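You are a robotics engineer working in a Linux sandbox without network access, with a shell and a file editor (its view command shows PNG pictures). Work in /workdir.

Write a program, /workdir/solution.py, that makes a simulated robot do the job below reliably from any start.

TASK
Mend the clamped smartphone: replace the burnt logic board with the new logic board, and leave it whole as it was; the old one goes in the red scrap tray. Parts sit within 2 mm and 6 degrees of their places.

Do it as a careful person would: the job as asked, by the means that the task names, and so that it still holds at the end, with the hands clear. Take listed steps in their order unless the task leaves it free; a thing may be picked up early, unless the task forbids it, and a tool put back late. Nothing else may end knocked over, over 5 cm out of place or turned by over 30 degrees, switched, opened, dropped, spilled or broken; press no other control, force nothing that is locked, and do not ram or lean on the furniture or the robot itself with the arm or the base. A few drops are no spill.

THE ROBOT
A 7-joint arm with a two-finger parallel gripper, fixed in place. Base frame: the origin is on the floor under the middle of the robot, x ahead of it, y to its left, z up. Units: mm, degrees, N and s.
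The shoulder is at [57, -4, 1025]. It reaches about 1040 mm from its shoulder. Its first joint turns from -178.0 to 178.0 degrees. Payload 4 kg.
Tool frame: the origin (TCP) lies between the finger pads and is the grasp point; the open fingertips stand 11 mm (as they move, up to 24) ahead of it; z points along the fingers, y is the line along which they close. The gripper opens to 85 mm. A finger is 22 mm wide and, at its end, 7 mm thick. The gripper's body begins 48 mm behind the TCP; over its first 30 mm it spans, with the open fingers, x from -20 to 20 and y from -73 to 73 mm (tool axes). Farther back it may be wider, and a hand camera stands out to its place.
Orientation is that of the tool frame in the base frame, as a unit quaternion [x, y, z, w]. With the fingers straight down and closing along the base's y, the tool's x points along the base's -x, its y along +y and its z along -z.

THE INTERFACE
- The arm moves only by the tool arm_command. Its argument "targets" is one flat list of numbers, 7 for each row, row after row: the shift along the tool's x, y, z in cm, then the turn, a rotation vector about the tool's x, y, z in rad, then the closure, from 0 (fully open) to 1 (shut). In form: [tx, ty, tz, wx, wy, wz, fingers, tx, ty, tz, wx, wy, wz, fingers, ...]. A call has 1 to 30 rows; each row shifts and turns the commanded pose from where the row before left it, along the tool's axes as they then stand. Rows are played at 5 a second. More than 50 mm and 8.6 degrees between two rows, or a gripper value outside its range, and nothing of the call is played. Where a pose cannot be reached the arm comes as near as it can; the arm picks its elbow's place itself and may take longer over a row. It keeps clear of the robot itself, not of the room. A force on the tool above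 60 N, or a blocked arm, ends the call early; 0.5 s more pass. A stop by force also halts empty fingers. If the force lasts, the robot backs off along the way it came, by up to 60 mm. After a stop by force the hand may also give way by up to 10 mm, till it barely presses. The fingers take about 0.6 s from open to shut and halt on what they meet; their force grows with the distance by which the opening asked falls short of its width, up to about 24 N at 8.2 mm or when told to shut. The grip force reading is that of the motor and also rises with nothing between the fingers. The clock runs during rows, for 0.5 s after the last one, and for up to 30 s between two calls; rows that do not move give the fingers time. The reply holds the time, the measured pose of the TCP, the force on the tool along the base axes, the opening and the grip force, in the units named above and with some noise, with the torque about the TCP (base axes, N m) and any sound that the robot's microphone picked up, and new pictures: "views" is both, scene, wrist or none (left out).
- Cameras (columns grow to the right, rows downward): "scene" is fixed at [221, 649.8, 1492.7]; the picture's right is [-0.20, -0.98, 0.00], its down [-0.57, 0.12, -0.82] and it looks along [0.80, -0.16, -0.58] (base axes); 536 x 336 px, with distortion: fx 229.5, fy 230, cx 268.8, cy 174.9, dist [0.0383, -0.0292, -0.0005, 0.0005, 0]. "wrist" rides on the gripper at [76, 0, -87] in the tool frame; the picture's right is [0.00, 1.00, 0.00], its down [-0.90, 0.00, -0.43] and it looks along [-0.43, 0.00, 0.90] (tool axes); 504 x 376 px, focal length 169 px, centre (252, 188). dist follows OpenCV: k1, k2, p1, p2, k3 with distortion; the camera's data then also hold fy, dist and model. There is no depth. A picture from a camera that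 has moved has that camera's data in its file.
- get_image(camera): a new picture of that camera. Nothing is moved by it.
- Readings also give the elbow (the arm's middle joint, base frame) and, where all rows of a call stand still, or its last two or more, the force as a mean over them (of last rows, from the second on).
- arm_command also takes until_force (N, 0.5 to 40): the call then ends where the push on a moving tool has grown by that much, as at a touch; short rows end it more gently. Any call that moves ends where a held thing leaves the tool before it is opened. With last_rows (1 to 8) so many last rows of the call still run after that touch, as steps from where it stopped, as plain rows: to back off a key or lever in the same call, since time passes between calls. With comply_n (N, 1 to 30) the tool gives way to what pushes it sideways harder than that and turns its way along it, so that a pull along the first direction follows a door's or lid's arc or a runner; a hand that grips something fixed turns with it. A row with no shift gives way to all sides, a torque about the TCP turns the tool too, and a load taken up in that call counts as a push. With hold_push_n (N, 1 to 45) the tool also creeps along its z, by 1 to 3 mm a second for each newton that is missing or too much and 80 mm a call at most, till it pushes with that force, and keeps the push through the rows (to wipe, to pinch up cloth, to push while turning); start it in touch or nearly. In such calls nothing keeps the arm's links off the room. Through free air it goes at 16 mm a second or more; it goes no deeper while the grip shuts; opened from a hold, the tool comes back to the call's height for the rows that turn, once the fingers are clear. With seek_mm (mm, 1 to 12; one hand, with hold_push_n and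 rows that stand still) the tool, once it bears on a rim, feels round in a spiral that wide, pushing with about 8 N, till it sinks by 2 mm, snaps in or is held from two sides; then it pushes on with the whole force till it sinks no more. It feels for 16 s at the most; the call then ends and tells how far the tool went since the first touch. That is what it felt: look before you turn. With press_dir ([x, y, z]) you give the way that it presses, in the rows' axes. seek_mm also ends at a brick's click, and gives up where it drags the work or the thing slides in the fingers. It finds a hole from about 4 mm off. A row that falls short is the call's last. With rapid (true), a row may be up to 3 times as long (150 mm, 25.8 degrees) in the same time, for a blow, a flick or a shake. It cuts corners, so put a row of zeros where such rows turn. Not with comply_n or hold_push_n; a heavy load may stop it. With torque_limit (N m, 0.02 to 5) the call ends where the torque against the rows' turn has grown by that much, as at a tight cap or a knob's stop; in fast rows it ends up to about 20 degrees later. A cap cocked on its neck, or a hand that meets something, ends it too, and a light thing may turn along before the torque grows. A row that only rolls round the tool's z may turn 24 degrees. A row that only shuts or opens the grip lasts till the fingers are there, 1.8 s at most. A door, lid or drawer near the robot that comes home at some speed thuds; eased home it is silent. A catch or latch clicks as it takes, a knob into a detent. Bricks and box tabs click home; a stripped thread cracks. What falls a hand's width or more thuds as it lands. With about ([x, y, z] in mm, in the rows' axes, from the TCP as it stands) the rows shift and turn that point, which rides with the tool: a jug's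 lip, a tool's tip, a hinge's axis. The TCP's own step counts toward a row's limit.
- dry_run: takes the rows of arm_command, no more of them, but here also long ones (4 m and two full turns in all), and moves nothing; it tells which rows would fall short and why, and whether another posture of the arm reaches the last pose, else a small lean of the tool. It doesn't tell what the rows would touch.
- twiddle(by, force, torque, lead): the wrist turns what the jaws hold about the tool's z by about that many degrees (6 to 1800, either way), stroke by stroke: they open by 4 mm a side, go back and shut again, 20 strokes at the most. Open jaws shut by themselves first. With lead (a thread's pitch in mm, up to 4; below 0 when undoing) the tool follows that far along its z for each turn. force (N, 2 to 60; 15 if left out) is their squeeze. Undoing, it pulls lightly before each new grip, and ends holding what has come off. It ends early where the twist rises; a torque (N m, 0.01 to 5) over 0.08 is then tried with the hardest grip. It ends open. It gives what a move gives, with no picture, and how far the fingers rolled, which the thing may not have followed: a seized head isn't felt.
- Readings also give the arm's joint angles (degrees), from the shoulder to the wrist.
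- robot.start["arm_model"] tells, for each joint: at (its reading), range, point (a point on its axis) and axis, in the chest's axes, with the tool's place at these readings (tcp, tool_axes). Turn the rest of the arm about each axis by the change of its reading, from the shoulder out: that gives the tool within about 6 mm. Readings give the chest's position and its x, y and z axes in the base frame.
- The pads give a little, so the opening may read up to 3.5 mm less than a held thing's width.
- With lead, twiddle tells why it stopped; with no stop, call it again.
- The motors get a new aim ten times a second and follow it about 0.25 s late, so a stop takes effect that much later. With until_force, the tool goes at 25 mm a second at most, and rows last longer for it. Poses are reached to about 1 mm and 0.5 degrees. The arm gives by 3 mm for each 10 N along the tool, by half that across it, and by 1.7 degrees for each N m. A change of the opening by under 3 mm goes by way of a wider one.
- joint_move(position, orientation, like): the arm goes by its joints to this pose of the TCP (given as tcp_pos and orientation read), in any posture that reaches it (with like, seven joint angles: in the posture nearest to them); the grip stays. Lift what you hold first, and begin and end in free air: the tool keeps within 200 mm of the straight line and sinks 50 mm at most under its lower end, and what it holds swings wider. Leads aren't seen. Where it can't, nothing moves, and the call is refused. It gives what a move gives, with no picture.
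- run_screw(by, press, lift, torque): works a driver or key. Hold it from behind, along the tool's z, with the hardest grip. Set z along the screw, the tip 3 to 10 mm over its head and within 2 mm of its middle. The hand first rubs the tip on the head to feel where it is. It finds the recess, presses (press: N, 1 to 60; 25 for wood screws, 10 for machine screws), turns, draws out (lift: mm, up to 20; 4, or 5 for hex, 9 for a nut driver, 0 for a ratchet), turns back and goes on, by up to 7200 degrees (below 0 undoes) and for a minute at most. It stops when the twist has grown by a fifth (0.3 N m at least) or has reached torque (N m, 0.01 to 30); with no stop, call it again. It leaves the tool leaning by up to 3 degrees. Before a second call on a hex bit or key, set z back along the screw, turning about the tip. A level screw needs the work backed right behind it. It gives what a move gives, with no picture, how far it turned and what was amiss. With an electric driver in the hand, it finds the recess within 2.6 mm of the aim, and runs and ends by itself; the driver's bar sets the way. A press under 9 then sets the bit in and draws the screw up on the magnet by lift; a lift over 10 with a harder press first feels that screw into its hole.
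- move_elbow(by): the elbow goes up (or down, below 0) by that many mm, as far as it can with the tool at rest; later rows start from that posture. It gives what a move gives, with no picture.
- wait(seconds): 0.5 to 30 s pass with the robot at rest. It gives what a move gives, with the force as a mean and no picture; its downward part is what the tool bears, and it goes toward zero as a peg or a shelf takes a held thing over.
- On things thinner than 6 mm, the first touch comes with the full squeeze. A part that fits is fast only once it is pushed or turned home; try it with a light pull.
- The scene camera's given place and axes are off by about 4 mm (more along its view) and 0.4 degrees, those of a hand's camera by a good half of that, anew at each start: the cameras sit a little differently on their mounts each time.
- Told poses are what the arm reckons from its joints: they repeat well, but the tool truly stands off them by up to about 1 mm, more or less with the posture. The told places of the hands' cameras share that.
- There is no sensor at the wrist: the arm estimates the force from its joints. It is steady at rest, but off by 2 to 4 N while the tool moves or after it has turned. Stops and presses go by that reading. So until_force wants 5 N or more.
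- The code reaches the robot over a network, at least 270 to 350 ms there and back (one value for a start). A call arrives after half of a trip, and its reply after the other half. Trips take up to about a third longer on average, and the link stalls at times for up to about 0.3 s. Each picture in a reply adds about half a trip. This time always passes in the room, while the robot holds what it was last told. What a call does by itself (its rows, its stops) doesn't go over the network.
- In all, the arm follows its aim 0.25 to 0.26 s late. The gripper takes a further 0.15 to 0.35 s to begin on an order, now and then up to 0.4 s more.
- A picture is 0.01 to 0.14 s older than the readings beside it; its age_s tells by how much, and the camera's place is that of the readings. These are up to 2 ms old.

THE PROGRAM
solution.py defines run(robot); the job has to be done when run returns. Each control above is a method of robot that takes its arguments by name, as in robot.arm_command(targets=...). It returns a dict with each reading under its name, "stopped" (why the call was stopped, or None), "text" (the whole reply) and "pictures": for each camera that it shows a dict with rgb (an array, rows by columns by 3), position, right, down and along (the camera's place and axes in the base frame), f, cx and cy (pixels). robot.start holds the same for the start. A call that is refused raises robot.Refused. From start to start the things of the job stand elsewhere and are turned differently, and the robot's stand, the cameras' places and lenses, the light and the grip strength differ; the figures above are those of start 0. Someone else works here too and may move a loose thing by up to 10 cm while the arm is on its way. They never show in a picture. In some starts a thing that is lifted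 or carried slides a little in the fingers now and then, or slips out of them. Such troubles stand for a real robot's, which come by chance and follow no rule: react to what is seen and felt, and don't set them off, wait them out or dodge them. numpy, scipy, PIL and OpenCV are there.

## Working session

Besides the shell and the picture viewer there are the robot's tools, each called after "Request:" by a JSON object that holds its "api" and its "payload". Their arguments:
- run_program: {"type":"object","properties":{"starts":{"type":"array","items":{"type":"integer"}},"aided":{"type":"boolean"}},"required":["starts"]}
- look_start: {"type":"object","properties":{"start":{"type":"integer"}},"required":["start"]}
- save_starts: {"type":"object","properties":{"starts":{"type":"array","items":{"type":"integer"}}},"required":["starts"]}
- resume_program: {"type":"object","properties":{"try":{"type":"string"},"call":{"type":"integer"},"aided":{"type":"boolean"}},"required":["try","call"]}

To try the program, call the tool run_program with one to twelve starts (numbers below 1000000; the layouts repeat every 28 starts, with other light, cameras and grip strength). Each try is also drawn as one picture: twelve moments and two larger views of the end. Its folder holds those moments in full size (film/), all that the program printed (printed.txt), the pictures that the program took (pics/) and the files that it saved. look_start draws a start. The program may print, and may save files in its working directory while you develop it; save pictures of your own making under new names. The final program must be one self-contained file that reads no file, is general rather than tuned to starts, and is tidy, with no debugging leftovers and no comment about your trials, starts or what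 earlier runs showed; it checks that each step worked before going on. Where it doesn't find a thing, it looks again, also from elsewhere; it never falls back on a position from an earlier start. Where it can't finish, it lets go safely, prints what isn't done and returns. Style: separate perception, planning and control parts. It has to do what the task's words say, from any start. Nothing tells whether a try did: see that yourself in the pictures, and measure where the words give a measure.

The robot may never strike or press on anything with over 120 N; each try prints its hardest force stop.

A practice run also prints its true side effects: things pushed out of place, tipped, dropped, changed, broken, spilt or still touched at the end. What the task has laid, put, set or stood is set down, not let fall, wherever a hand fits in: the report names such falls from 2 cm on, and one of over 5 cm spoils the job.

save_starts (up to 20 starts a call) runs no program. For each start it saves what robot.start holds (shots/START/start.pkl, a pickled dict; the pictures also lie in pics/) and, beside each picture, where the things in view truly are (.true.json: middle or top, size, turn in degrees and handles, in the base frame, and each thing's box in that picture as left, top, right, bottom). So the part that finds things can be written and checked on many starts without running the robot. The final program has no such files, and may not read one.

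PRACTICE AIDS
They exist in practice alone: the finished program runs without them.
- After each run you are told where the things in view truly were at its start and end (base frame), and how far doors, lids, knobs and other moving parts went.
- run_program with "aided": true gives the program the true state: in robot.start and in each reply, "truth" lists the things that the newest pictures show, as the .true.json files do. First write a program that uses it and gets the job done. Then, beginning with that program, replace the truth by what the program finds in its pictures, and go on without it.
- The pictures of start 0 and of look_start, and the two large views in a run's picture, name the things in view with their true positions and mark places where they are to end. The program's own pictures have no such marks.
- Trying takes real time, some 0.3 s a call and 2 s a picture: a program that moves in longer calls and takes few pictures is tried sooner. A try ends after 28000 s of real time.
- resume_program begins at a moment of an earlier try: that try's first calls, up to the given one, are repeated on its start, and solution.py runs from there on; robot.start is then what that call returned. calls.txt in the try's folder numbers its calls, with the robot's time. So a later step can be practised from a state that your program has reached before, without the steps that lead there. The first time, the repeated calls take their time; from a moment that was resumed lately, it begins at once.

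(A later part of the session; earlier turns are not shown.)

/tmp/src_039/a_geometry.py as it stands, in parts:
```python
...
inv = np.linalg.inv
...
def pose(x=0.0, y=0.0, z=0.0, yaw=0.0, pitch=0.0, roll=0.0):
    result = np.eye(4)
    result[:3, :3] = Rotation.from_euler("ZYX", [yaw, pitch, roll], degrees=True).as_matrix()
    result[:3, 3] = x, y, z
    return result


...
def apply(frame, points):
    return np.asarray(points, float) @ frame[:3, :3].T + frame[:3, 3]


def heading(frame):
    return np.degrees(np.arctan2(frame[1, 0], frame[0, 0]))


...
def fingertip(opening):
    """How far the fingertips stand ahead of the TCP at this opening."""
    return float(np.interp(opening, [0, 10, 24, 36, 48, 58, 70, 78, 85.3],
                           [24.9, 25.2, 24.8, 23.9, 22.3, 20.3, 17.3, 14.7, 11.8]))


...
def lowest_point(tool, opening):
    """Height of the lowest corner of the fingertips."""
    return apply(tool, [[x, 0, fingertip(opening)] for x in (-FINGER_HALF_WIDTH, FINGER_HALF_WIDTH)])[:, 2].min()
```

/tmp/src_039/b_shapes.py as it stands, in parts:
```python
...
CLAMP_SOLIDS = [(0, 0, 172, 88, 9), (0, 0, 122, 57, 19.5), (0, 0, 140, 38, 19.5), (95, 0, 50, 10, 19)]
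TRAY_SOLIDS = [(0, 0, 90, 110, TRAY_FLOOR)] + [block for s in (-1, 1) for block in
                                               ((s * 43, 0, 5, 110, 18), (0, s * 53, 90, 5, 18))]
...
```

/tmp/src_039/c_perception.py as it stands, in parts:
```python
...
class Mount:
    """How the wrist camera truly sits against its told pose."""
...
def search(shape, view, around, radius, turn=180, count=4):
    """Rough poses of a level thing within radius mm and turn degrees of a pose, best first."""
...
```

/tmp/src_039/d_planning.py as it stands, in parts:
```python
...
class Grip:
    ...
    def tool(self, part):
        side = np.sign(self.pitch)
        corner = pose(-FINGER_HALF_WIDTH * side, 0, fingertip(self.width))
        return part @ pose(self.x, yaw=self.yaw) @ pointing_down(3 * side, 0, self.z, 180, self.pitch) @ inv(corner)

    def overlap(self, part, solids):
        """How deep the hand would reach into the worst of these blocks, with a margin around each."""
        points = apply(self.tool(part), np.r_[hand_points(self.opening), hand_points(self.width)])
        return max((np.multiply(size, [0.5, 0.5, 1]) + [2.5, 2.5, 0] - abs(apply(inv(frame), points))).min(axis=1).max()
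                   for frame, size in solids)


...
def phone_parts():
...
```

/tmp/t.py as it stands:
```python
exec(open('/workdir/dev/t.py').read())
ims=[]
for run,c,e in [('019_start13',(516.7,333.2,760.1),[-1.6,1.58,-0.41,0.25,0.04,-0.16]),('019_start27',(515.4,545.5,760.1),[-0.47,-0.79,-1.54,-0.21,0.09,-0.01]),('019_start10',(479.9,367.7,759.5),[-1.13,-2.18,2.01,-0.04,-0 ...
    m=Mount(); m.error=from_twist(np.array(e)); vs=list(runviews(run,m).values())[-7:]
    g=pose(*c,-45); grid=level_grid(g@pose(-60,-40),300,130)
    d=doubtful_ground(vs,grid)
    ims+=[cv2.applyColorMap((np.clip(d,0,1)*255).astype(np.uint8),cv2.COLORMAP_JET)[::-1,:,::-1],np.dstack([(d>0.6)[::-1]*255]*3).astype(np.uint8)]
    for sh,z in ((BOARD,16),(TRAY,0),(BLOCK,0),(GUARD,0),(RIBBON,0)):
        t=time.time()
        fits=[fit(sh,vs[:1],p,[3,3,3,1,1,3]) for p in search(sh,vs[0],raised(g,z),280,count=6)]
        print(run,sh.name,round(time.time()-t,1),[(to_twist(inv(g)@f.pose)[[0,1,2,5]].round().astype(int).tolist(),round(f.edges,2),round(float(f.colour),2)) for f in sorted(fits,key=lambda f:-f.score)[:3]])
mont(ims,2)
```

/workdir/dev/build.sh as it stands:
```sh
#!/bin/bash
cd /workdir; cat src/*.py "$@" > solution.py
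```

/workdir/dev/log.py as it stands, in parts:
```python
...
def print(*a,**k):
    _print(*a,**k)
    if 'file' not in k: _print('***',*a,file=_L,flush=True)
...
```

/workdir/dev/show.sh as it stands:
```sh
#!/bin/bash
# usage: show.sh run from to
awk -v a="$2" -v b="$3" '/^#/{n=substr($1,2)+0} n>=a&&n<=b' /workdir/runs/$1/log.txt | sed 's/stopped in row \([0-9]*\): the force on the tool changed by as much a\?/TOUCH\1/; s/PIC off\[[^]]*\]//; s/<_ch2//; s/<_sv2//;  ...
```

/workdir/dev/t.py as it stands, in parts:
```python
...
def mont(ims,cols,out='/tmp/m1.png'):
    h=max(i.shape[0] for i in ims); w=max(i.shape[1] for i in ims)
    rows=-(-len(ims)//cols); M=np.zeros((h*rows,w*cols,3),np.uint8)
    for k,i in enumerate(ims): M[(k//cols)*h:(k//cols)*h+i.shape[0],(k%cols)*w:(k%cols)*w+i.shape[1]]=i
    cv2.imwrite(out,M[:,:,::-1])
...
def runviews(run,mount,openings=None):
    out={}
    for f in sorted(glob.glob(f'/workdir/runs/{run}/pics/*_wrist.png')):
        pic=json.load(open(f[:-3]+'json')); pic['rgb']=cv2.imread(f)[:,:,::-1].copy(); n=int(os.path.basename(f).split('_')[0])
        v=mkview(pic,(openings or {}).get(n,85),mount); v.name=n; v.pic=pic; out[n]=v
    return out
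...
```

View /tmp/m1.png

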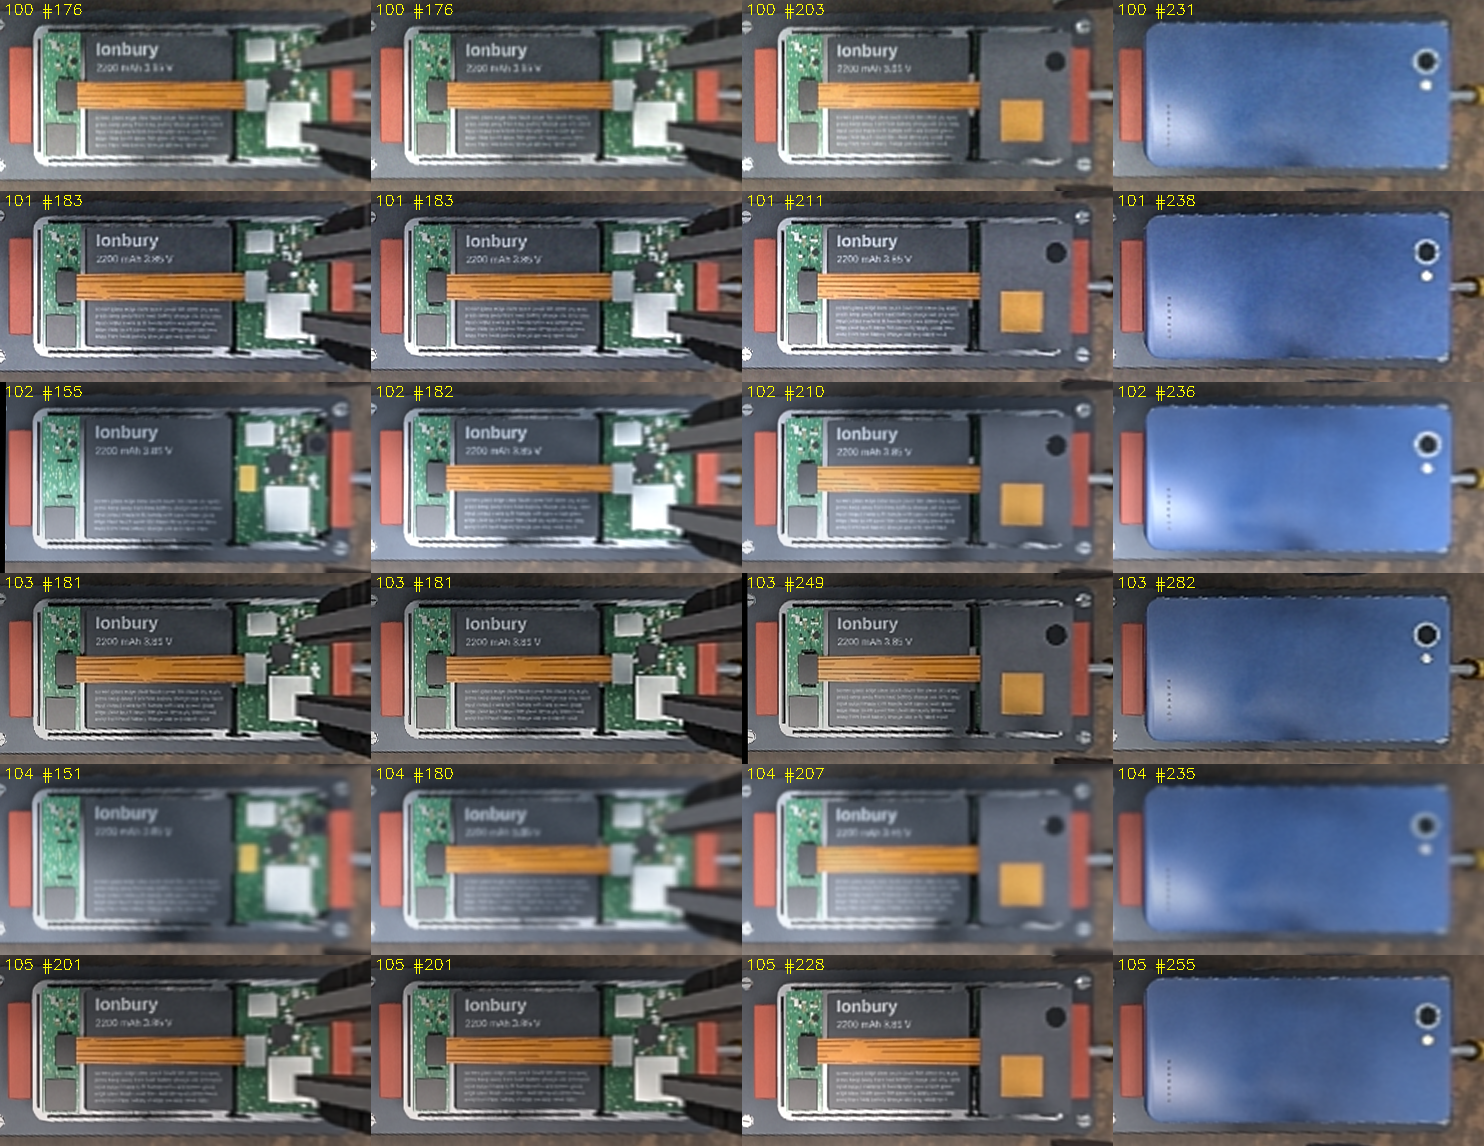

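View /tmp/m2.png

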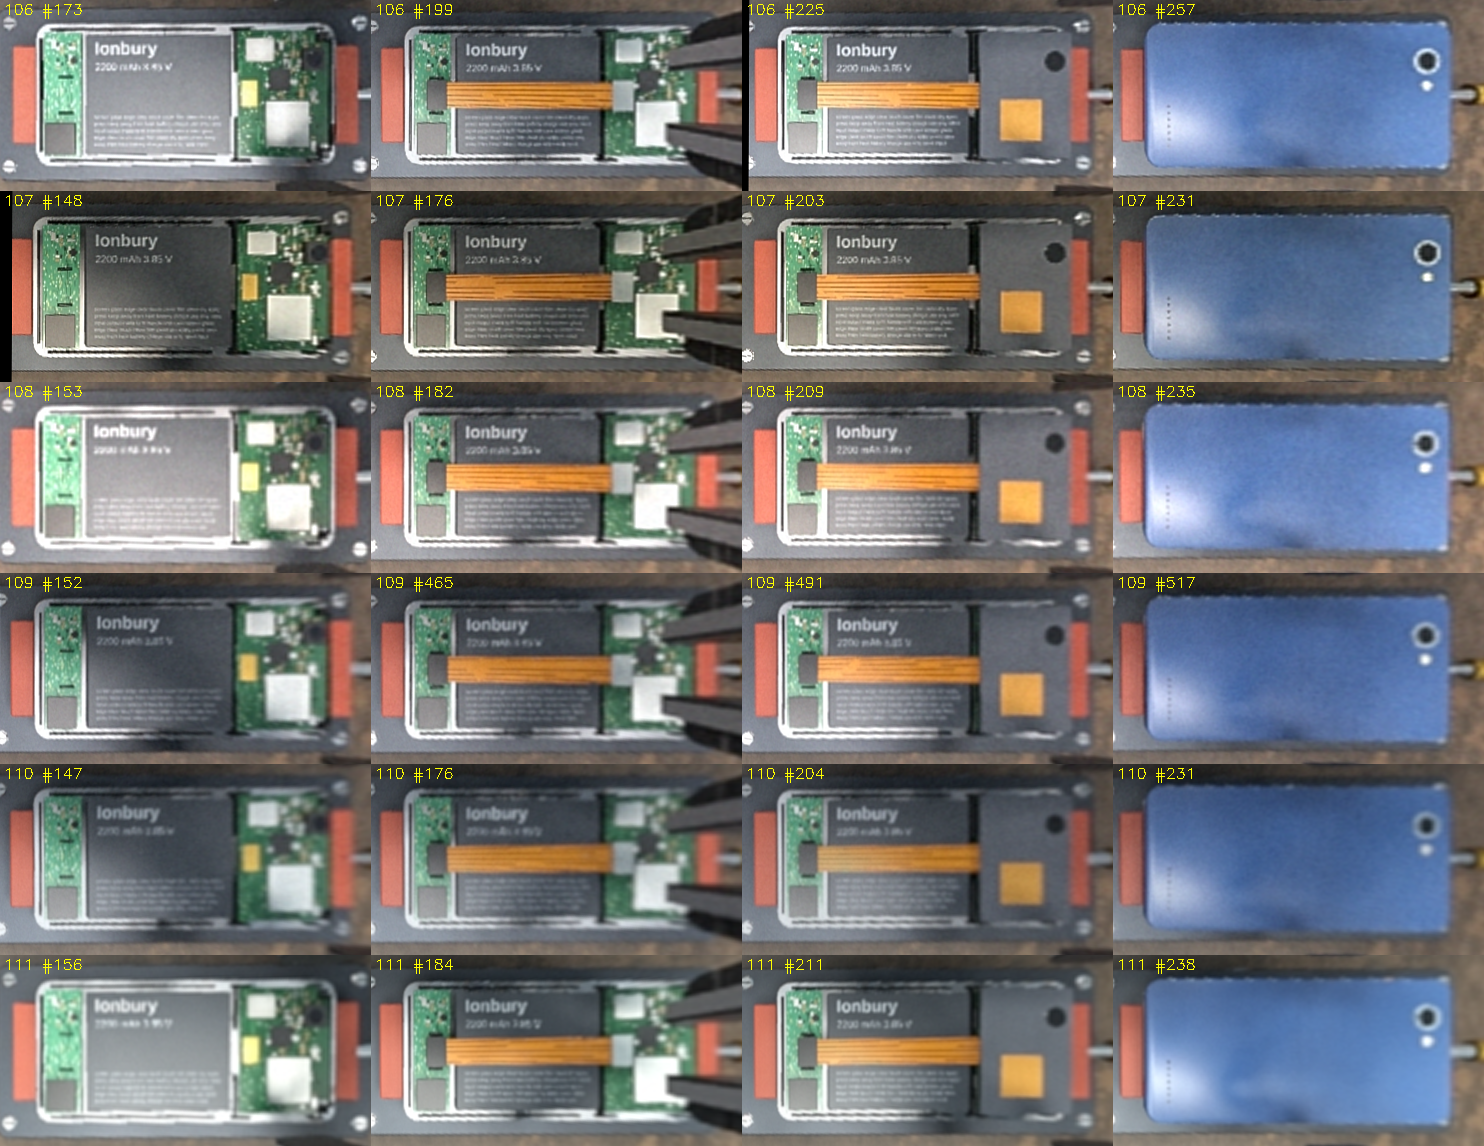

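```bash
cd /workdir; cat > /tmp/l109.py <<'EOF'
exec(open('/workdir/dev/t.py').read())
C=pose(516,474,760,-45); V=runviews('040_start109',Mount()); ims=[]
for n,v in V.items():
    if 150<n<470:
        T=inv(C)@v.tool; tip=apply(T,[0,0,25]); print(n,tip.round(0),'y%.0f p%.0f'%(heading(T),np.degrees(np.arcsin(T[2,0]))),end=' | ')
        if len(ims)<36:
            im=v.rgb[60:330,110:394].copy(); cv2.putText(im,str(n),(3,14),0,0.5,(255,255,0),1); ims.append(cv2.resize(im,None,fx=0.85,fy=0.85))
mont(ims,6)
EOF
python3 /tmp/l109.py
```

```text
152 [42.  1. 40.] y180 p-15 | 155 [ 98. -65.  21.] y-0 p-12 | 164 [ 97. -65.   2.] y0 p-12 | 168 [ 97. -66.  36.] y0 p-12 | 169 [ 98. -83.  36.] y0 p-12 | 177 [ 98. -83.  23.] y0 p-12 | 179 [ 97. -84.  21.] y-1 p-12 | 188 [ 97. -83.   2.] y-1 p-12 | 191 [ 97. -84.  35.] y-1 p-12 | 192 [ 97. -66.  35.] y0 p-12 | 200 [ 98. -66.  24.] y0 p-12 | 202 [ 98. -66.  21.] y0 p-12 | 211 [ 98. -66.   2.] y0 p-12 | 214 [ 98. -67.  36.] y0 p-12 | 215 [ 98. -83.  37.] y0 p-12 | 223 [ 98. -83.  24.] y0 p-12 | 225 [ 97. -84.  21.] y-1 p-12 | 234 [ 98. -84.   2.] y-1 p-12 | 237 [ 98. -84.  35.] y-1 p-12 | 238 [ 97. -65.  35.] y-0 p-12 | 246 [ 98. -65.  24.] y-0 p-12 | 248 [ 98. -66.  21.] y-0 p-12 | 256 [ 98. -66.   1.] y-1 p-12 | 260 [ 98. -66.  35.] y-1 p-12 | 261 [ 98. -81.  36.] y-0 p-12 | 268 [ 97. -80.  23.] y-0 p-12 | 270 [ 97. -81.  21.] y-0 p-12 | 279 [ 98. -80.   2.] y-0 p-12 | 282 [ 98. -81.  37.] y-0 p-12 | 283 [ 98. -65.  35.] y0 p-12 | 291 [ 98. -65.  23.] y0 p-12 | 293 [ 98. -66.  21.] y0 p-12 | 301 [ 98. -65.   1.] y0 p-12 | 305 [ 98. -66.  36.] y0 p-12 | 306 [ 98. -83.  35.] y0 p-12 | 313 [ 98. -82.  23.] y0 p-12 | 315 [ 99. -85.  21.] y-0 p-12 | 324 [ 97. -83.   2.] y-0 p-12 | 327 [ 98. -84.  36.] y-0 p-12 | 328 [ 97. -66.  35.] y-0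 p-12 | 335 [ 98. -65.  23.] y0 p-12 | 338 [ 98. -66.  21.] y1 p-12 | 346 [ 99. -66.   2.] y1 p-12 | 349 [ 99. -67.  36.] y1 p-12 | 350 [ 98. -84.  35.] y0 p-12 | 358 [ 99. -84.  23.] y0 p-12 | 360 [ 98. -84.  22.] y0 p-12 | 368 [ 98. -84.   2.] y0 p-12 | 371 [ 98. -84.  35.] y0 p-12 | 372 [ 98. -66.  35.] y1 p-12 | 380 [ 98. -65.  23.] y1 p-12 | 382 [ 98. -67.  21.] y1 p-12 | 390 [ 98. -65.   2.] y1 p-12 | 393 [ 98. -66.  35.] y1 p-12 | 394 [ 98. -83.  37.] y-0 p-12 | 402 [ 97. -83.  23.] y-0 p-12 | 404 [ 98. -83.  21.] y-0 p-12 | 412 [ 98. -82.   2.] y-1 p-12 | 418 [  59. -181.   71.] y85 p15 | 419 [ 35. -80.  67.] y174 p0 | 421 [ 98. -83.  21.] y0 p-12 | 430 [ 98. -82.   2.] y0 p-12 | 433 [ 97. -83.  37.] y0 p-12 | 434 [ 97. -65.  35.] y0 p-12 | 441 [ 97. -65.  23.] y0 p-12 | 444 [114. -66.  21.] y180 p-12 | 450 [114. -65.   1.] y180 p-12 | 453 [113. -66.  36.] y180 p-12 | 454 [34.  0. 36.] y180 p-12 | 455 [33.  0. 31.] y180 p-12 | 465 [33.  1. 45.] y179 p-12 | 467 [-271.  -25.   16.] y-180 p-6 | 
```

View /tmp/m1.png

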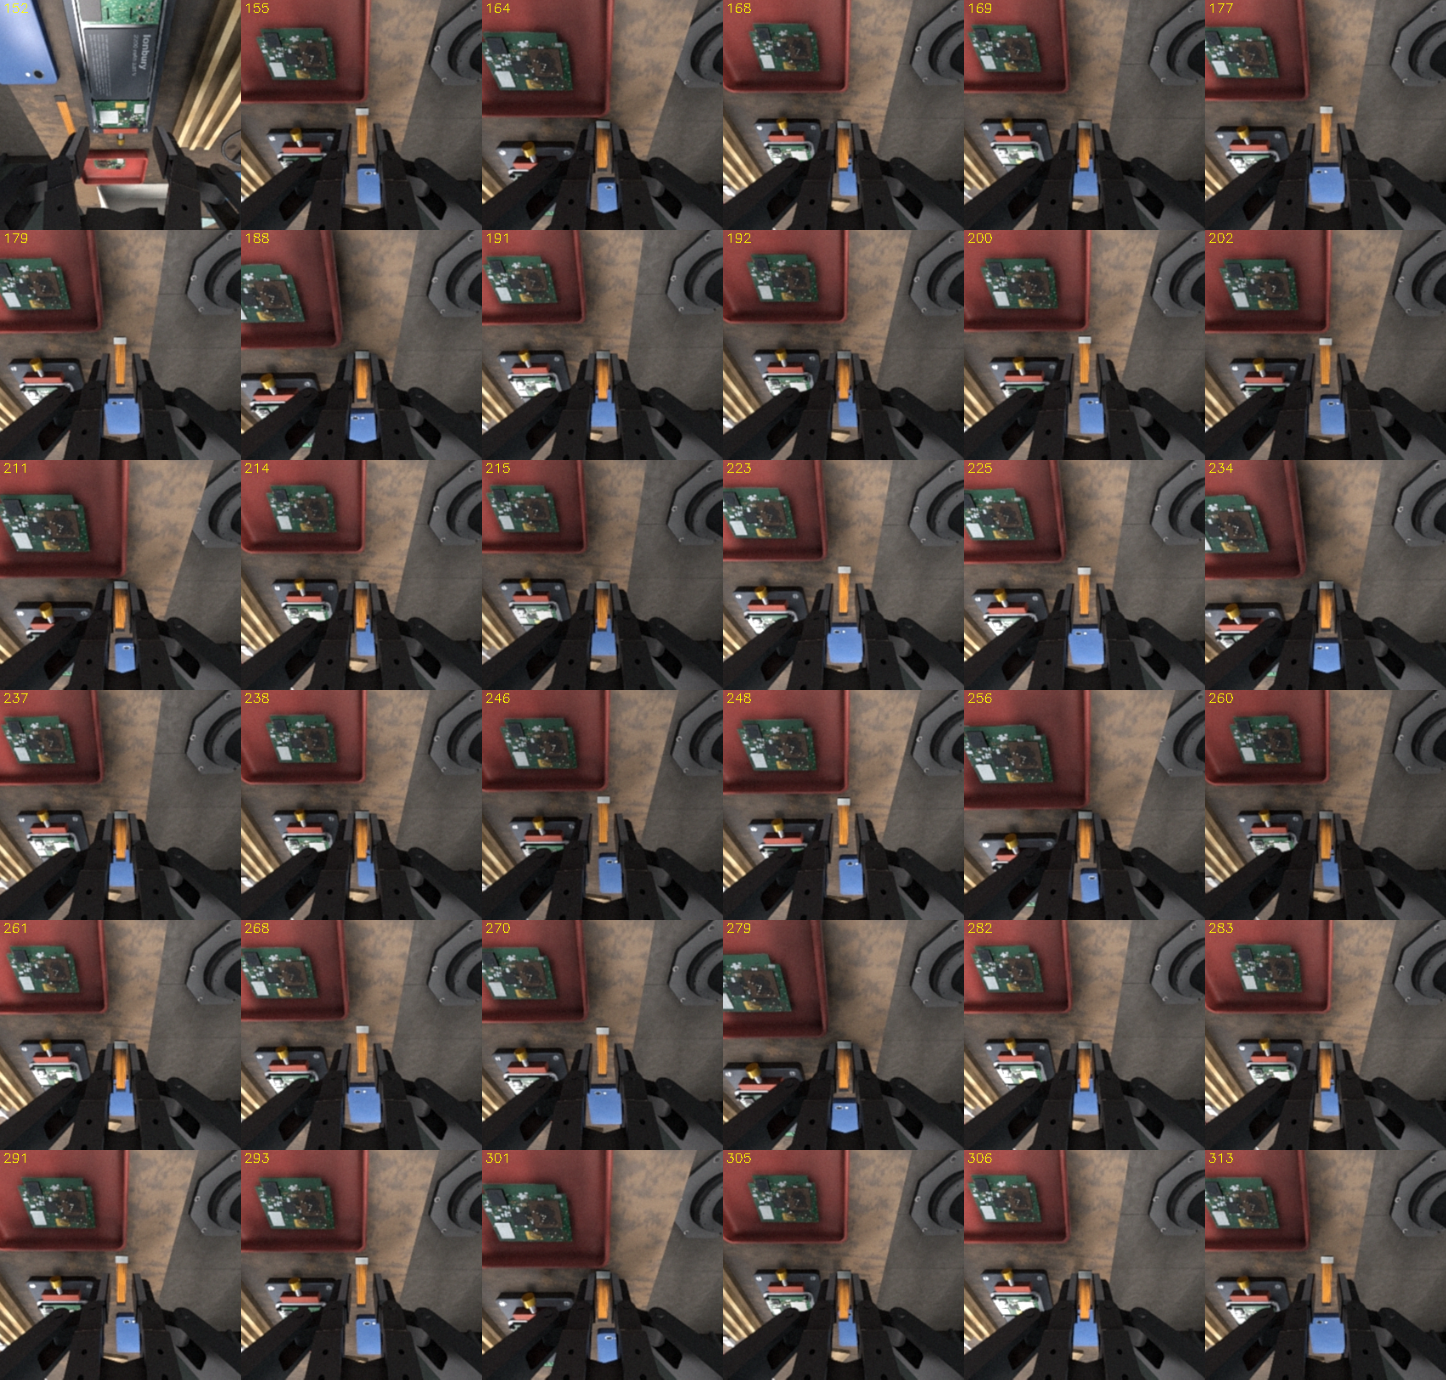

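```bash
cd /workdir; cat > /tmp/ov.py <<'EOF'
exec(open('/workdir/dev/t.py').read())
rib=phone_parts()[2]; g=rib.fitting[0]
for tx in (171,172,173):
  tray=pose(tx,-15)
  solids=[(pose(0,0,-100),(2000,2000,100))]+[(f@pose(*s[:2]),s[2:]) for f,S in ((np.eye(4),CLAMP_SOLIDS),(tray,TRAY_SOLIDS)) for s in S]
  for y in (-66,-84): print(tx,y,[round(float(g.overlap(pose(x,y),solids)),2) for x in np.arange(69,80,1.0)])
print(apply(g.tool(pose(75,-66)),[0,0,25]))
EOF
python3 /tmp/ov.py; cat dev/plans.py
```

```text
171 -66 [1.02, 2.02, 3.02, 4.02, 4.99, 4.77, 4.25, 3.25, 3.64, 4.64, 4.39]
171 -84 [1.02, 1.99, 2.99, 3.5, 4.0, 4.0, 4.0, 4.0, 4.0, 4.0, 4.0]
172 -66 [0.2, 1.02, 2.02, 3.02, 4.02, 4.99, 4.77, 4.25, 3.25, 3.64, 4.64]
172 -84 [0.2, 1.02, 1.99, 2.99, 3.5, 4.0, 4.0, 4.0, 4.0, 4.0, 4.0]
173 -66 [0.2, 0.2, 1.02, 2.02, 3.02, 4.02, 4.99, 4.77, 4.25, 3.25, 3.64]
173 -84 [0.2, 0.2, 1.02, 1.99, 2.99, 3.5, 4.0, 4.0, 4.0, 4.0, 4.0]
[119.23 -66.     2.23]
exec(open('/workdir/dev/data.py').read())
def mkjob(run):
    V,C=logviews(run); L=lines(run)
    views=[v for n,v in V.items() if 'look_from<survey' in L[n]]
    if len(views)<8: return None
    T={t['name']:t for v in views for t in v.truth or []}
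    job=Job.__new__(Job); st=int(run.split('start')[1])
    job.space=Workspace(pickle.load(open(f'/workdir/shots/{st if st<40 else 0}/start.pkl','rb'))); job.parts=job.shell,job.guard,job.ribbon,job.burnt,job.new=phone_parts()
    job.clamp=C; job.views=views
    for p in job.parts[:4]: p.place=job.home(p)
    job.tray=job.spot_in(views,TRAY,0,90); job.new.place=job.spot_in(views,BOARD,16,180); job.block=job.spot_in(views,BLOCK,0,90,job.new.place,60,needed=False)
    job.plan=BenchPlan(C,job.tray,views); job.T=T
    return job
def planpic(job):
    im=np.dstack([job.plan.doubtful*120]*3).astype(np.uint8); L=np.zeros_like(job.plan.doubtful)
    for f,sz in job.footprints(None): job.plan.paint(L,f,sz)
    im[...,0]+=L*120
    return im[::-1]
SC=float(os.environ.get("SC",0.42))
if __name__=='__main__':
    ims=[]
    for run in runs(*sys.argv[1:]):
        job=mkjob(run)
        if job is None: continue
        out=[]
        for p in job.parts[:3]:
            p.held_by=p.fitting[0]
            try: p.place=job.plan.free_spot(p,job.footprints(p),job.solids(p),job.space); out.append((inv(job.clamp)@p.place)[:2,3].round().astype(int).tolist())
            except GiveUp: out.append(None)
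        print(run,job.block is not None,out,flush=True)
        im=cv2.resize(planpic(job),None,fx=SC,fy=SC,interpolation=cv2.INTER_AREA); cv2.putText(im,run,(3,12),0,0.4,(255,255,0)); ims.append(np.pad(im,((0,3),(0,3),(0,0))))
    mont(ims,int(1300/761/SC))
```

```bash
cd /workdir; cat > /tmp/l103.py <<'EOF'
exec(open('/workdir/dev/t.py').read())
ims=[]
for run,xy,a,b in (('040_start103',(481,439),181,235),('040_start106',(445,545),110,175)):
    C=pose(*xy,760,-45); V=runviews(run,Mount()); print(run)
    for n,v in V.items():
        if a<n<b:
            T=inv(C)@v.tool; tip=apply(T,[0,0,25]); print(n,tip.round(0),'y%.0f p%.0f'%(heading(T),np.degrees(np.arcsin(T[2,0]))),end=' | ')
            im=v.rgb[40:330,80:424].copy(); cv2.putText(im,run[-3:]+' '+str(n),(3,14),0,0.5,(255,255,0),1); ims.append(cv2.resize(im,None,fx=0.85,fy=0.85))
    print()
mont(ims[:25],5)
EOF
python3 /tmp/l103.py
```

```text
040_start103
183 [-225.   26.   17.] y-180 p-6 | 192 [-225.   26.   17.] y-179 p-6 | 202 [-231.   34.   19.] y90 p12 | 209 [-230.   35.    0.] y90 p12 | 212 [-230.   34.   35.] y90 p12 | 213 [-232.   50.   35.] y90 p12 | 221 [-232.   50.   22.] y90 p12 | 224 [-227.   42.   16.] y-180 p-6 | 233 [-227.   43.   -3.] y-179 p-6 | 
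040_start106
112 [167. -20.  33.] y180 p-14 | 120 [167. -20.  25.] y180 p-14 | 124 [-172.   64.   36.] y106 p12 | 130 [-172.   67.   17.] y106 p12 | 134 [-172.   66.   35.] y106 p12 | 135 [-280.  -59.   34.] y90 p12 | 143 [-280.  -58.   23.] y90 p12 | 147 [-284.  -68.   17.] y-179 p15 | 155 [-284.  -67.   -1.] y-179 p15 | 159 [-283.  -67.   32.] y-179 p15 | 160 [36. -0. 30.] y-180 p15 | 161 [36.  0. 23.] y-180 p15 | 169 [36.  1. 18.] y-180 p15 | 173 [36.  1. 40.] y-180 p15 | 
```

View /tmp/m1.png

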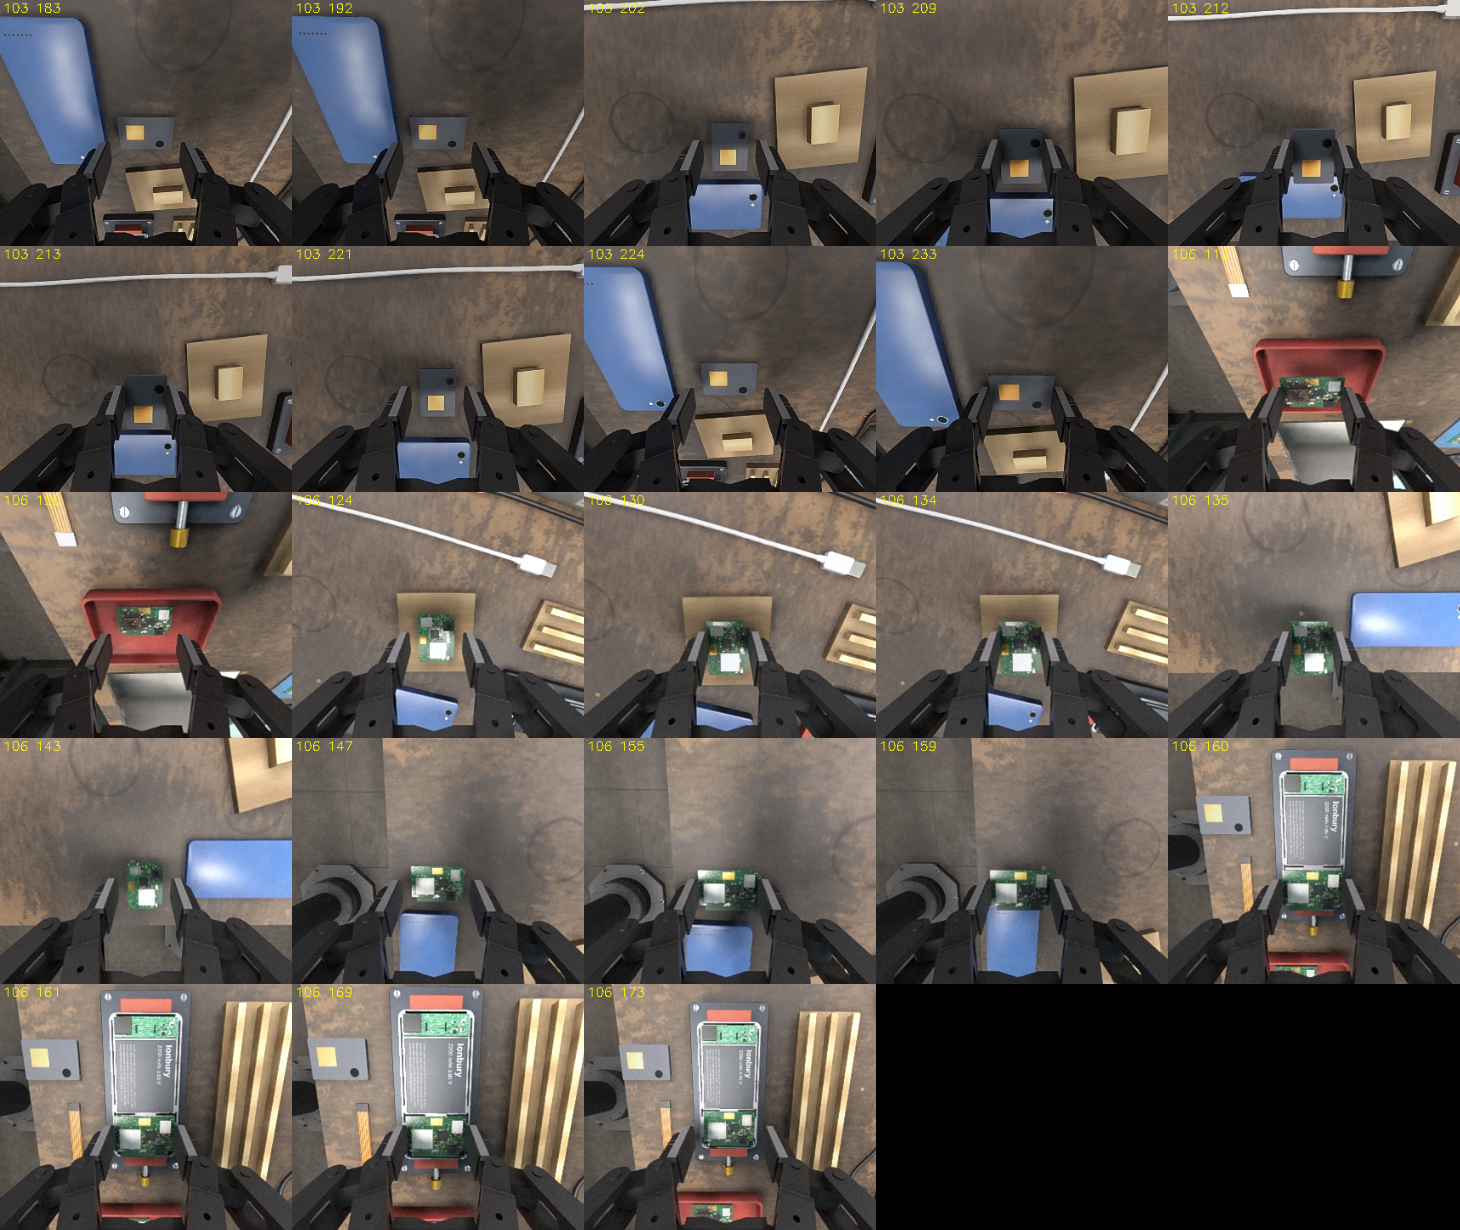

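```bash
cd /workdir; dev/build.sh dev/log.py
```

```text
(no output)
```

Request:
{"api": "run_program", "payload": {"starts": [103,105], "aided": true}}

```text
start 103: the program ran to its end; ended at 389 s after 198 calls; force stops 0; side effects: none; picture: runs/041_start103/film.png
truly, at the start (base frame, mm): new logic board middle [414.0, 579.0, 779.0], turned -38.0 degrees; back shell middle [481.0, 439.0, 784.0], turned -45.0 degrees; red scrap tray top [592.0, 306.0, 764.0], turned -45.0 degrees; red scrap tray middle [592.0, 306.0, 769.0], turned -45.0 degrees; ribbed rest middle [563.0, 493.0, 768.0], turned -45.0 degrees; board change leaflet middle [824.0, 131.0, 893.0], turned -44.0 degrees
truly, at the end (base frame, mm): back shell middle [481.0, 439.0, 784.0], turned -45.0 degrees; burnt logic board middle [580.0, 311.0, 767.0], turned -45.0 degrees; red scrap tray top [592.0, 307.0, 764.0], turned -45.0 degrees; ribbed rest middle [563.0, 493.0, 768.0], turned -45.0 degrees; small block rest middle [414.0, 579.0, 768.0], turned -38.0 degrees; red scrap tray middle [592.0, 307.0, 769.0], turned -45.0 degrees; data cable USB plug middle [520.0, 617.0, 764.0], turned -45.0 degrees; soldering iron cord middle [593.0, 596.0, 765.0]; soldering iron middle [761.0, 528.0, 785.0], turned 45.0 degrees; soldering station middle [581.0, 707.0, 783.0], turned -45.0 degrees; sim tray middle [507.0, 714.0, 761.0], turned -124.0 degrees; iron rest middle [753.0, 520.0, 776.0], turned -45.0 degrees; soldering station dial middle [542.0, 743.0, 780.0], turned to 0.0 degrees (shut 0.0, open 140.0); stencil pouch middle [536.0, 763.0, 761.0], turned -134.0 degrees; gasket card middle [478.0, 780.0, 769.0], turned -132.0 degrees; connector strip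 middle [454.0, 779.0, 766.0], turned -42.0 degrees
truly, parts that move: soldering station dial turns from 0 (shut) to 140 (open) degrees: 0 at the start, 0 to 0 on the way, 0 at the end
done: take the back shell off
done: take the board guard off
done: take the ribbon connector off
done: put the burnt logic board in the scrap tray
done: fit the new logic board
done: fit the ribbon connector
done: fit the board guard
done: fit the back shell

start 105: the program ran to its end; ended at 376 s after 198 calls; force stops 0; side effects: none; picture: runs/041_start105/film.png
truly, at the start (base frame, mm): new logic board middle [364.0, 660.0, 779.0], turned -38.0 degrees; back shell middle [445.0, 474.0, 784.0], turned -45.0 degrees; red scrap tray top [556.0, 342.0, 764.0], turned -45.0 degrees; board change leaflet middle [791.0, 157.0, 893.0], turned -45.0 degrees; red scrap tray middle [556.0, 342.0, 769.0], turned -45.0 degrees
truly, at the end (base frame, mm): back shell middle [445.0, 474.0, 784.0], turned -45.0 degrees; burnt logic board middle [545.0, 346.0, 767.0], turned -45.0 degrees; red scrap tray top [556.0, 342.0, 764.0], turned -45.0 degrees; ribbed rest middle [528.0, 528.0, 768.0], turned -45.0 degrees; red scrap tray middle [556.0, 342.0, 769.0], turned -45.0 degrees; data cable USB plug middle [484.0, 653.0, 764.0], turned -45.0 degrees; soldering iron cord middle [558.0, 632.0, 765.0]; small block rest middle [364.0, 660.0, 768.0], turned -38.0 degrees; soldering iron middle [725.0, 563.0, 785.0], turned 45.0 degrees; soldering station middle [546.0, 742.0, 783.0], turned -45.0 degrees; sim tray middle [472.0, 749.0, 761.0], turned -124.0 degrees; iron rest middle [717.0, 555.0, 776.0], turned -45.0 degrees; soldering station dial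 middle [507.0, 778.0, 780.0], turned to 0.0 degrees (shut 0.0, open 140.0); stencil pouch middle [501.0, 799.0, 761.0], turned -134.0 degrees; gasket card middle [443.0, 815.0, 769.0], turned -132.0 degrees; connector strip middle [419.0, 814.0, 766.0], turned -42.0 degrees
truly, parts that move: soldering station dial turns from 0 (shut) to 140 (open) degrees: 0 at the start, 0 to 0 on the way, 0 at the end
done: take the back shell off
done: take the board guard off
done: take the ribbon connector off
done: put the burnt logic board in the scrap tray
done: fit the new logic board
done: fit the ribbon connector
done: fit the board guard
done: fit the back shell
```

```bash
cd /workdir; awk '$1>=145 && $1<=180{printf "%s:%.1f  ", $1, $2-p} {p=$2}' runs/040_start103/calls.txt; echo; grep -n "guard" runs/041_start103/log.txt | head; W=170 dev/show.sh 041_start103 148 162; grep -h "feel_down<lower_onto\|feel_down<reach_for" runs/03[5-9]*/log.txt runs/041*/log.txt | grep -v TOUCH | grep -v "stopped in" | python3 -c "
import sys,re,numpy as np
R=[]
for l in sys.stdin:
    m=re.search(r'tip\[ *(\S+) +(\S+) *\] low(\S+) y\S+ p(\S+) w(\S+)',l)
    x,y,z,p,w=map(float,m.groups())
    if z<3.5 and x<140 and 'reach_for' in l: R.append((x,z,w))
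R=np.array(R)
for a,b in ((-400,-240),(-240,-150),(-150,0),(0,140)):
    k=(R[:,0]>a)&(R[:,0]<=b); print(a,b,k.sum(),np.percentile(R[k,1],[0,5,50,95,100]).round(1))
"
```

```text
145:3.0  146:1.7  147:1.3  148:2.0  149:1.5  150:1.4  151:3.0  152:1.5  153:1.7  154:1.0  155:1.3  156:1.0  157:2.6  158:1.6  159:1.7  160:1.8  161:1.6  162:1.1  163:1.0  164:1.1  165:2.7  166:1.6  167:1.7  168:3.9  169:1.4  170:1.4  171:1.1  172:2.7  173:1.7  174:1.5  175:2.0  176:2.3  177:1.2  178:1.3  179:1.9  180:3.4  
77:      grip board guard  [39.  0. 22. -0. -0. -0.] (-4, 0.4, -6, 0.0) overlap 0.1
81:      fit  guard sight<transfer n1 [39.9  0.3 22.  -0.   0.   0.5] d[ 0.9  0.3 -0.  -0.   0.   0.5] e0.96 c0.97 s1.00
88:      fit  guard pick<transfer n1 [39.4  0.1 22.  -0.  -0.   0.5] d[-0.5 -0.1 -0.   0.  -0.  -0. ] e0.95 c0.90 s0.90
92:      fit  guard follow<check_hold n1 [39.8  1.  34.1  0.2  0.  -0.1] d[ 0.2  0.2  0.1  0.  -0.1  0. ] e0.97 c0.90 s1.00
95:      fit  guard follow<check_hold n1 [-229.7   27.1   34.1   -0.    -0.3   -0.1] d[ 0.1  0.   0.   0.  -0.  -0. ] e0.95 c0.96 s1.00
104:      fit  guard let_go<park n1 [-230.2   27.7    0.    -0.     0.     0.1] d[ 0.2  0.2 -0.  -0.   0.   0.2] e0.98 c0.97 s1.00
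105:*** done: take the board guard off
240:      grip board guard  [-230.2   27.7    0.    -0.     0.     0.1] (-4, 0.4, -6, 0.0) overlap -0.4
243:      fit  guard sight<transfer n1 [-229.9   27.5    0.    -0.     0.     0.2] d[ 0.3 -0.2 -0.  -0.  -0.   0.1] e0.98 c0.97 s1.00
252:      fit  guard pick<transfer n1 [-230.4   28.5   -0.3   -0.     0.     0.4] d[-0.5  1.  -0.  -0.   0.   0.1] e0.97 c0.95 s0.90
#148 t299.4 sight<transfer tip[-226.5 26.1] low21.1 y-180 p-6.1 w58.4 F[2 -1 2] 
 fit guard sight<transfer n1 [-229.9 27.5 0 0 0 0.2] d[0.3 -0.2 0 0 0 0.1] e0.98 c0.97 s1.00
#149 t301.1 home_in<reach_for tip[-227.3 26 ] low4.0 y-180 p-6.2 w58.4 F[0 0 0] 
#150 t302.2 home_in<reach_for tip[-225.9 27 ] low6.1 y-180 p-6.1 w58.4 F[-1 2 1] 
#151 t303.3 home_in<reach_for tip[-226.3 27.4] low4.9 y-180 p-5.8 w58.4 F[1 1 0] 
#152 t304.4 home_in<reach_for tip[-226.4 27.6] low5.4 y-180 p-5.8 w58.4 F[1 1 1] 
#153 t307.5 feel_down<reach_for tip[-225.9 28.3] low-0.1 y-180 p-6.1 w58.4 F[-1 -1 0] TOUCH11 
#154 t309.1 feel_down<reach_for tip[-226 28.3] low-0.3 y-180 p-6.1 w58.4 F[-1 -3 5] 
#155 t310.6 ease<reach_for tip[-225.9 27.6] low0.3 y-180 p-6.1 w58.4 F[-1 -1 -1] 
#156 t313.1 set_opening<pick tip[-225.9 28 ] low0.3 y-180 p-6.1 w50.8 F[-1 0 0] 
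 fit guard pick<transfer n1 [-230.4 28.5 -0.3 0 0 0.4] d[-0.5 1 0 0 0 0.1] e0.97 c0.95 s0.90
#157 t315.4 pick<transfer tip[-225.4 27.5] low8.8 y-180 p-6.1 w50.8 F[0 0 1] 
#158 t316.6 rise<pick tip[-225.5 27.7] low34.6 y-180 p-6.0 w50.8 F[-1 -1 0] 
#159 t317.9 carry<pick tip[-225.2 27.6] low34.1 y-180 p-6.1 w50.8 F[-1 0 -1] TRUE[-0.5 -0.4 1.2] 1 tilt0/0
 fit guard follow<check_hold n1 [-229.7 28 33.5 0 0 0.4] d[0 0 0 0 0 0] e0.98 c0.96 s1.00
 in hand vs nominal [-0.6 0.5 -0.2 0 0.1 0 ]
#160 t323.1 carry<install tip[43.5 -1.8] low35.0 y180 p-6.1 w50.8 F[0 0 -1] TRUE[-0.5 -0.9 1.4] -0 tilt0/0
 fit guard follow<check_hold n1 [39.1 -1.4 34.4 -0.1 -0.1 0 ] d[0 -0.1 0 0 0 0 ] e0.97 c0.90 s1.00
 in hand vs nominal [-0.6 0.5 -0.2 0 0.1 0 ]
#161 t324.6 install<transfer tip[44.2 -2 ] low29.6 y180 p-6.1 w50.8 F[0 1 -1] TRUE[-1.2 -0.7 1.7] -0 tilt0/0
 fit guard follow<check_hold n1 [39.8 -1.8 29 0 0 0 ] d[0.1 -0.3 0 0 -0.1 0 ] e0.97 c0.89 s1.00
 in hand vs nominal [-0.6 0.5 -0.2 0 0.1 0 ]
#162 t325.9 home_in<install tip[44.2 -2.1] low29.7 y180 p-6.1 w50.8 F[-1 1 0] 
-400 -240 39 [-0.7 -0.4 -0.2  0.   0.2]
-240 -150 30 [-0.4 -0.4 -0.2  0.1  0.2]
-150 0 32 [-1.2 -0.9 -0.6  0.   0.7]
0 140 40 [-0.4 -0.4 -0.1  0.3  0.7]
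```

```bash
cd /workdir; cat src/a_geometry.py > solution.py; cat >> solution.py <<'EOF'
def run(robot):
    C=pose(481,439,760,-45)
    def show(tag,r):
        T=pose(*r['tcp_pos']); T[:3,:3]=Rotation.from_quat(r['orientation']).as_matrix(); T=inv(C)@T
        print(tag,apply(T,[0,0,fingertip(r['gripper_width'])]).round(1),'low %.1f'%lowest_point(T,r['gripper_width']),r['ft_force'],r['gripper_width'],r['stopped'])
    show('start',robot.start)
    cl=1-58/85
    show('press',robot.arm_command(targets=[0,0,0.1,0,0,0,cl]*3+[0,0,0,0,0,0,cl]))
    show('wait',robot.wait(seconds=1))
    show('press',robot.arm_command(targets=[0,0,0.1,0,0,0,cl]*2+[0,0,0,0,0,0,cl]))
EOF
```

```text
(no output)
```

Request:
{"api": "resume_program", "payload": {"try": "040_start103", "call": 157, "aided": true}}

```text
start 103: the program ran to its end; ended at 311 s after 3 calls; force stops 0; side effects: pb back is still touched; picture: runs/042_start103/film.png
truly, at the start (base frame, mm): new logic board middle [414.0, 579.0, 779.0], turned -38.0 degrees; back shell middle [481.0, 439.0, 784.0], turned -45.0 degrees; red scrap tray top [592.0, 306.0, 764.0], turned -45.0 degrees; red scrap tray middle [592.0, 306.0, 769.0], turned -45.0 degrees; ribbed rest middle [563.0, 493.0, 768.0], turned -45.0 degrees; board change leaflet middle [824.0, 131.0, 893.0], turned -44.0 degrees
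truly, at the end (base frame, mm): new logic board middle [509.0, 411.0, 782.0], turned -45.0 degrees; ribbon connector middle [473.0, 446.0, 784.0], turned -45.0 degrees; board guard middle [337.0, 619.0, 762.0], turned -45.0 degrees; back shell middle [271.0, 591.0, 764.0], turned -45.0 degrees; burnt logic board middle [582.0, 312.0, 767.0], turned -45.0 degrees; small block rest middle [414.0, 579.0, 768.0], turned -38.0 degrees; data cable USB plug middle [520.0, 617.0, 764.0], turned -45.0 degrees; data cable middle [323.0, 809.0, 762.0]; sim tray middle [507.0, 714.0, 761.0], turned -124.0 degrees; connector strip middle [454.0, 779.0, 766.0], turned -42.0 degrees; gasket card middle [478.0, 780.0, 769.0], turned -132.0 degrees; connector strip middle [466.0, 792.0, 766.0], turned -42.0 degrees; connector strip middle [478.0, 806.0, 766.0], turned -42.0 degrees; parts tray middle [484.0, 813.0, 770.0], turned -132.0 degrees; stencil pouch middle [536.0, 763.0, 761.0], turned -134.0 degrees; connector strip middle [490.0, 819.0, 766.0], turned -42.0 degrees
truly, parts that move: soldering station dial turns from 0 (shut) to 140 (open) degrees: 0 at the start, 0 to 0 on the way, 0 at the end; top pedestal drawer slides from 0 (shut) to 455 (open) mm: 0 at the start, 0 to 0 on the way, 0 at the end
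start [-225.9   26.3    2.5] low 1.4 [-1.0, -1.0, 0.6] 58.4 stopped in row 9: the force on the tool changed by as much as was asked; the commanded pose now lies on the row's line, as far along as the tool got
press [-225.9   26.6    2.4] low 1.3 [-0.1, -2.2, 3.4] 58.4 None
wait [-226.    26.6    2.4] low 1.3 [0.0, -2.3, 3.5] 58.4 None
press [-225.9   26.6    2.3] low 1.2 [0.4, -0.9, 5.6] 58.4 None
```

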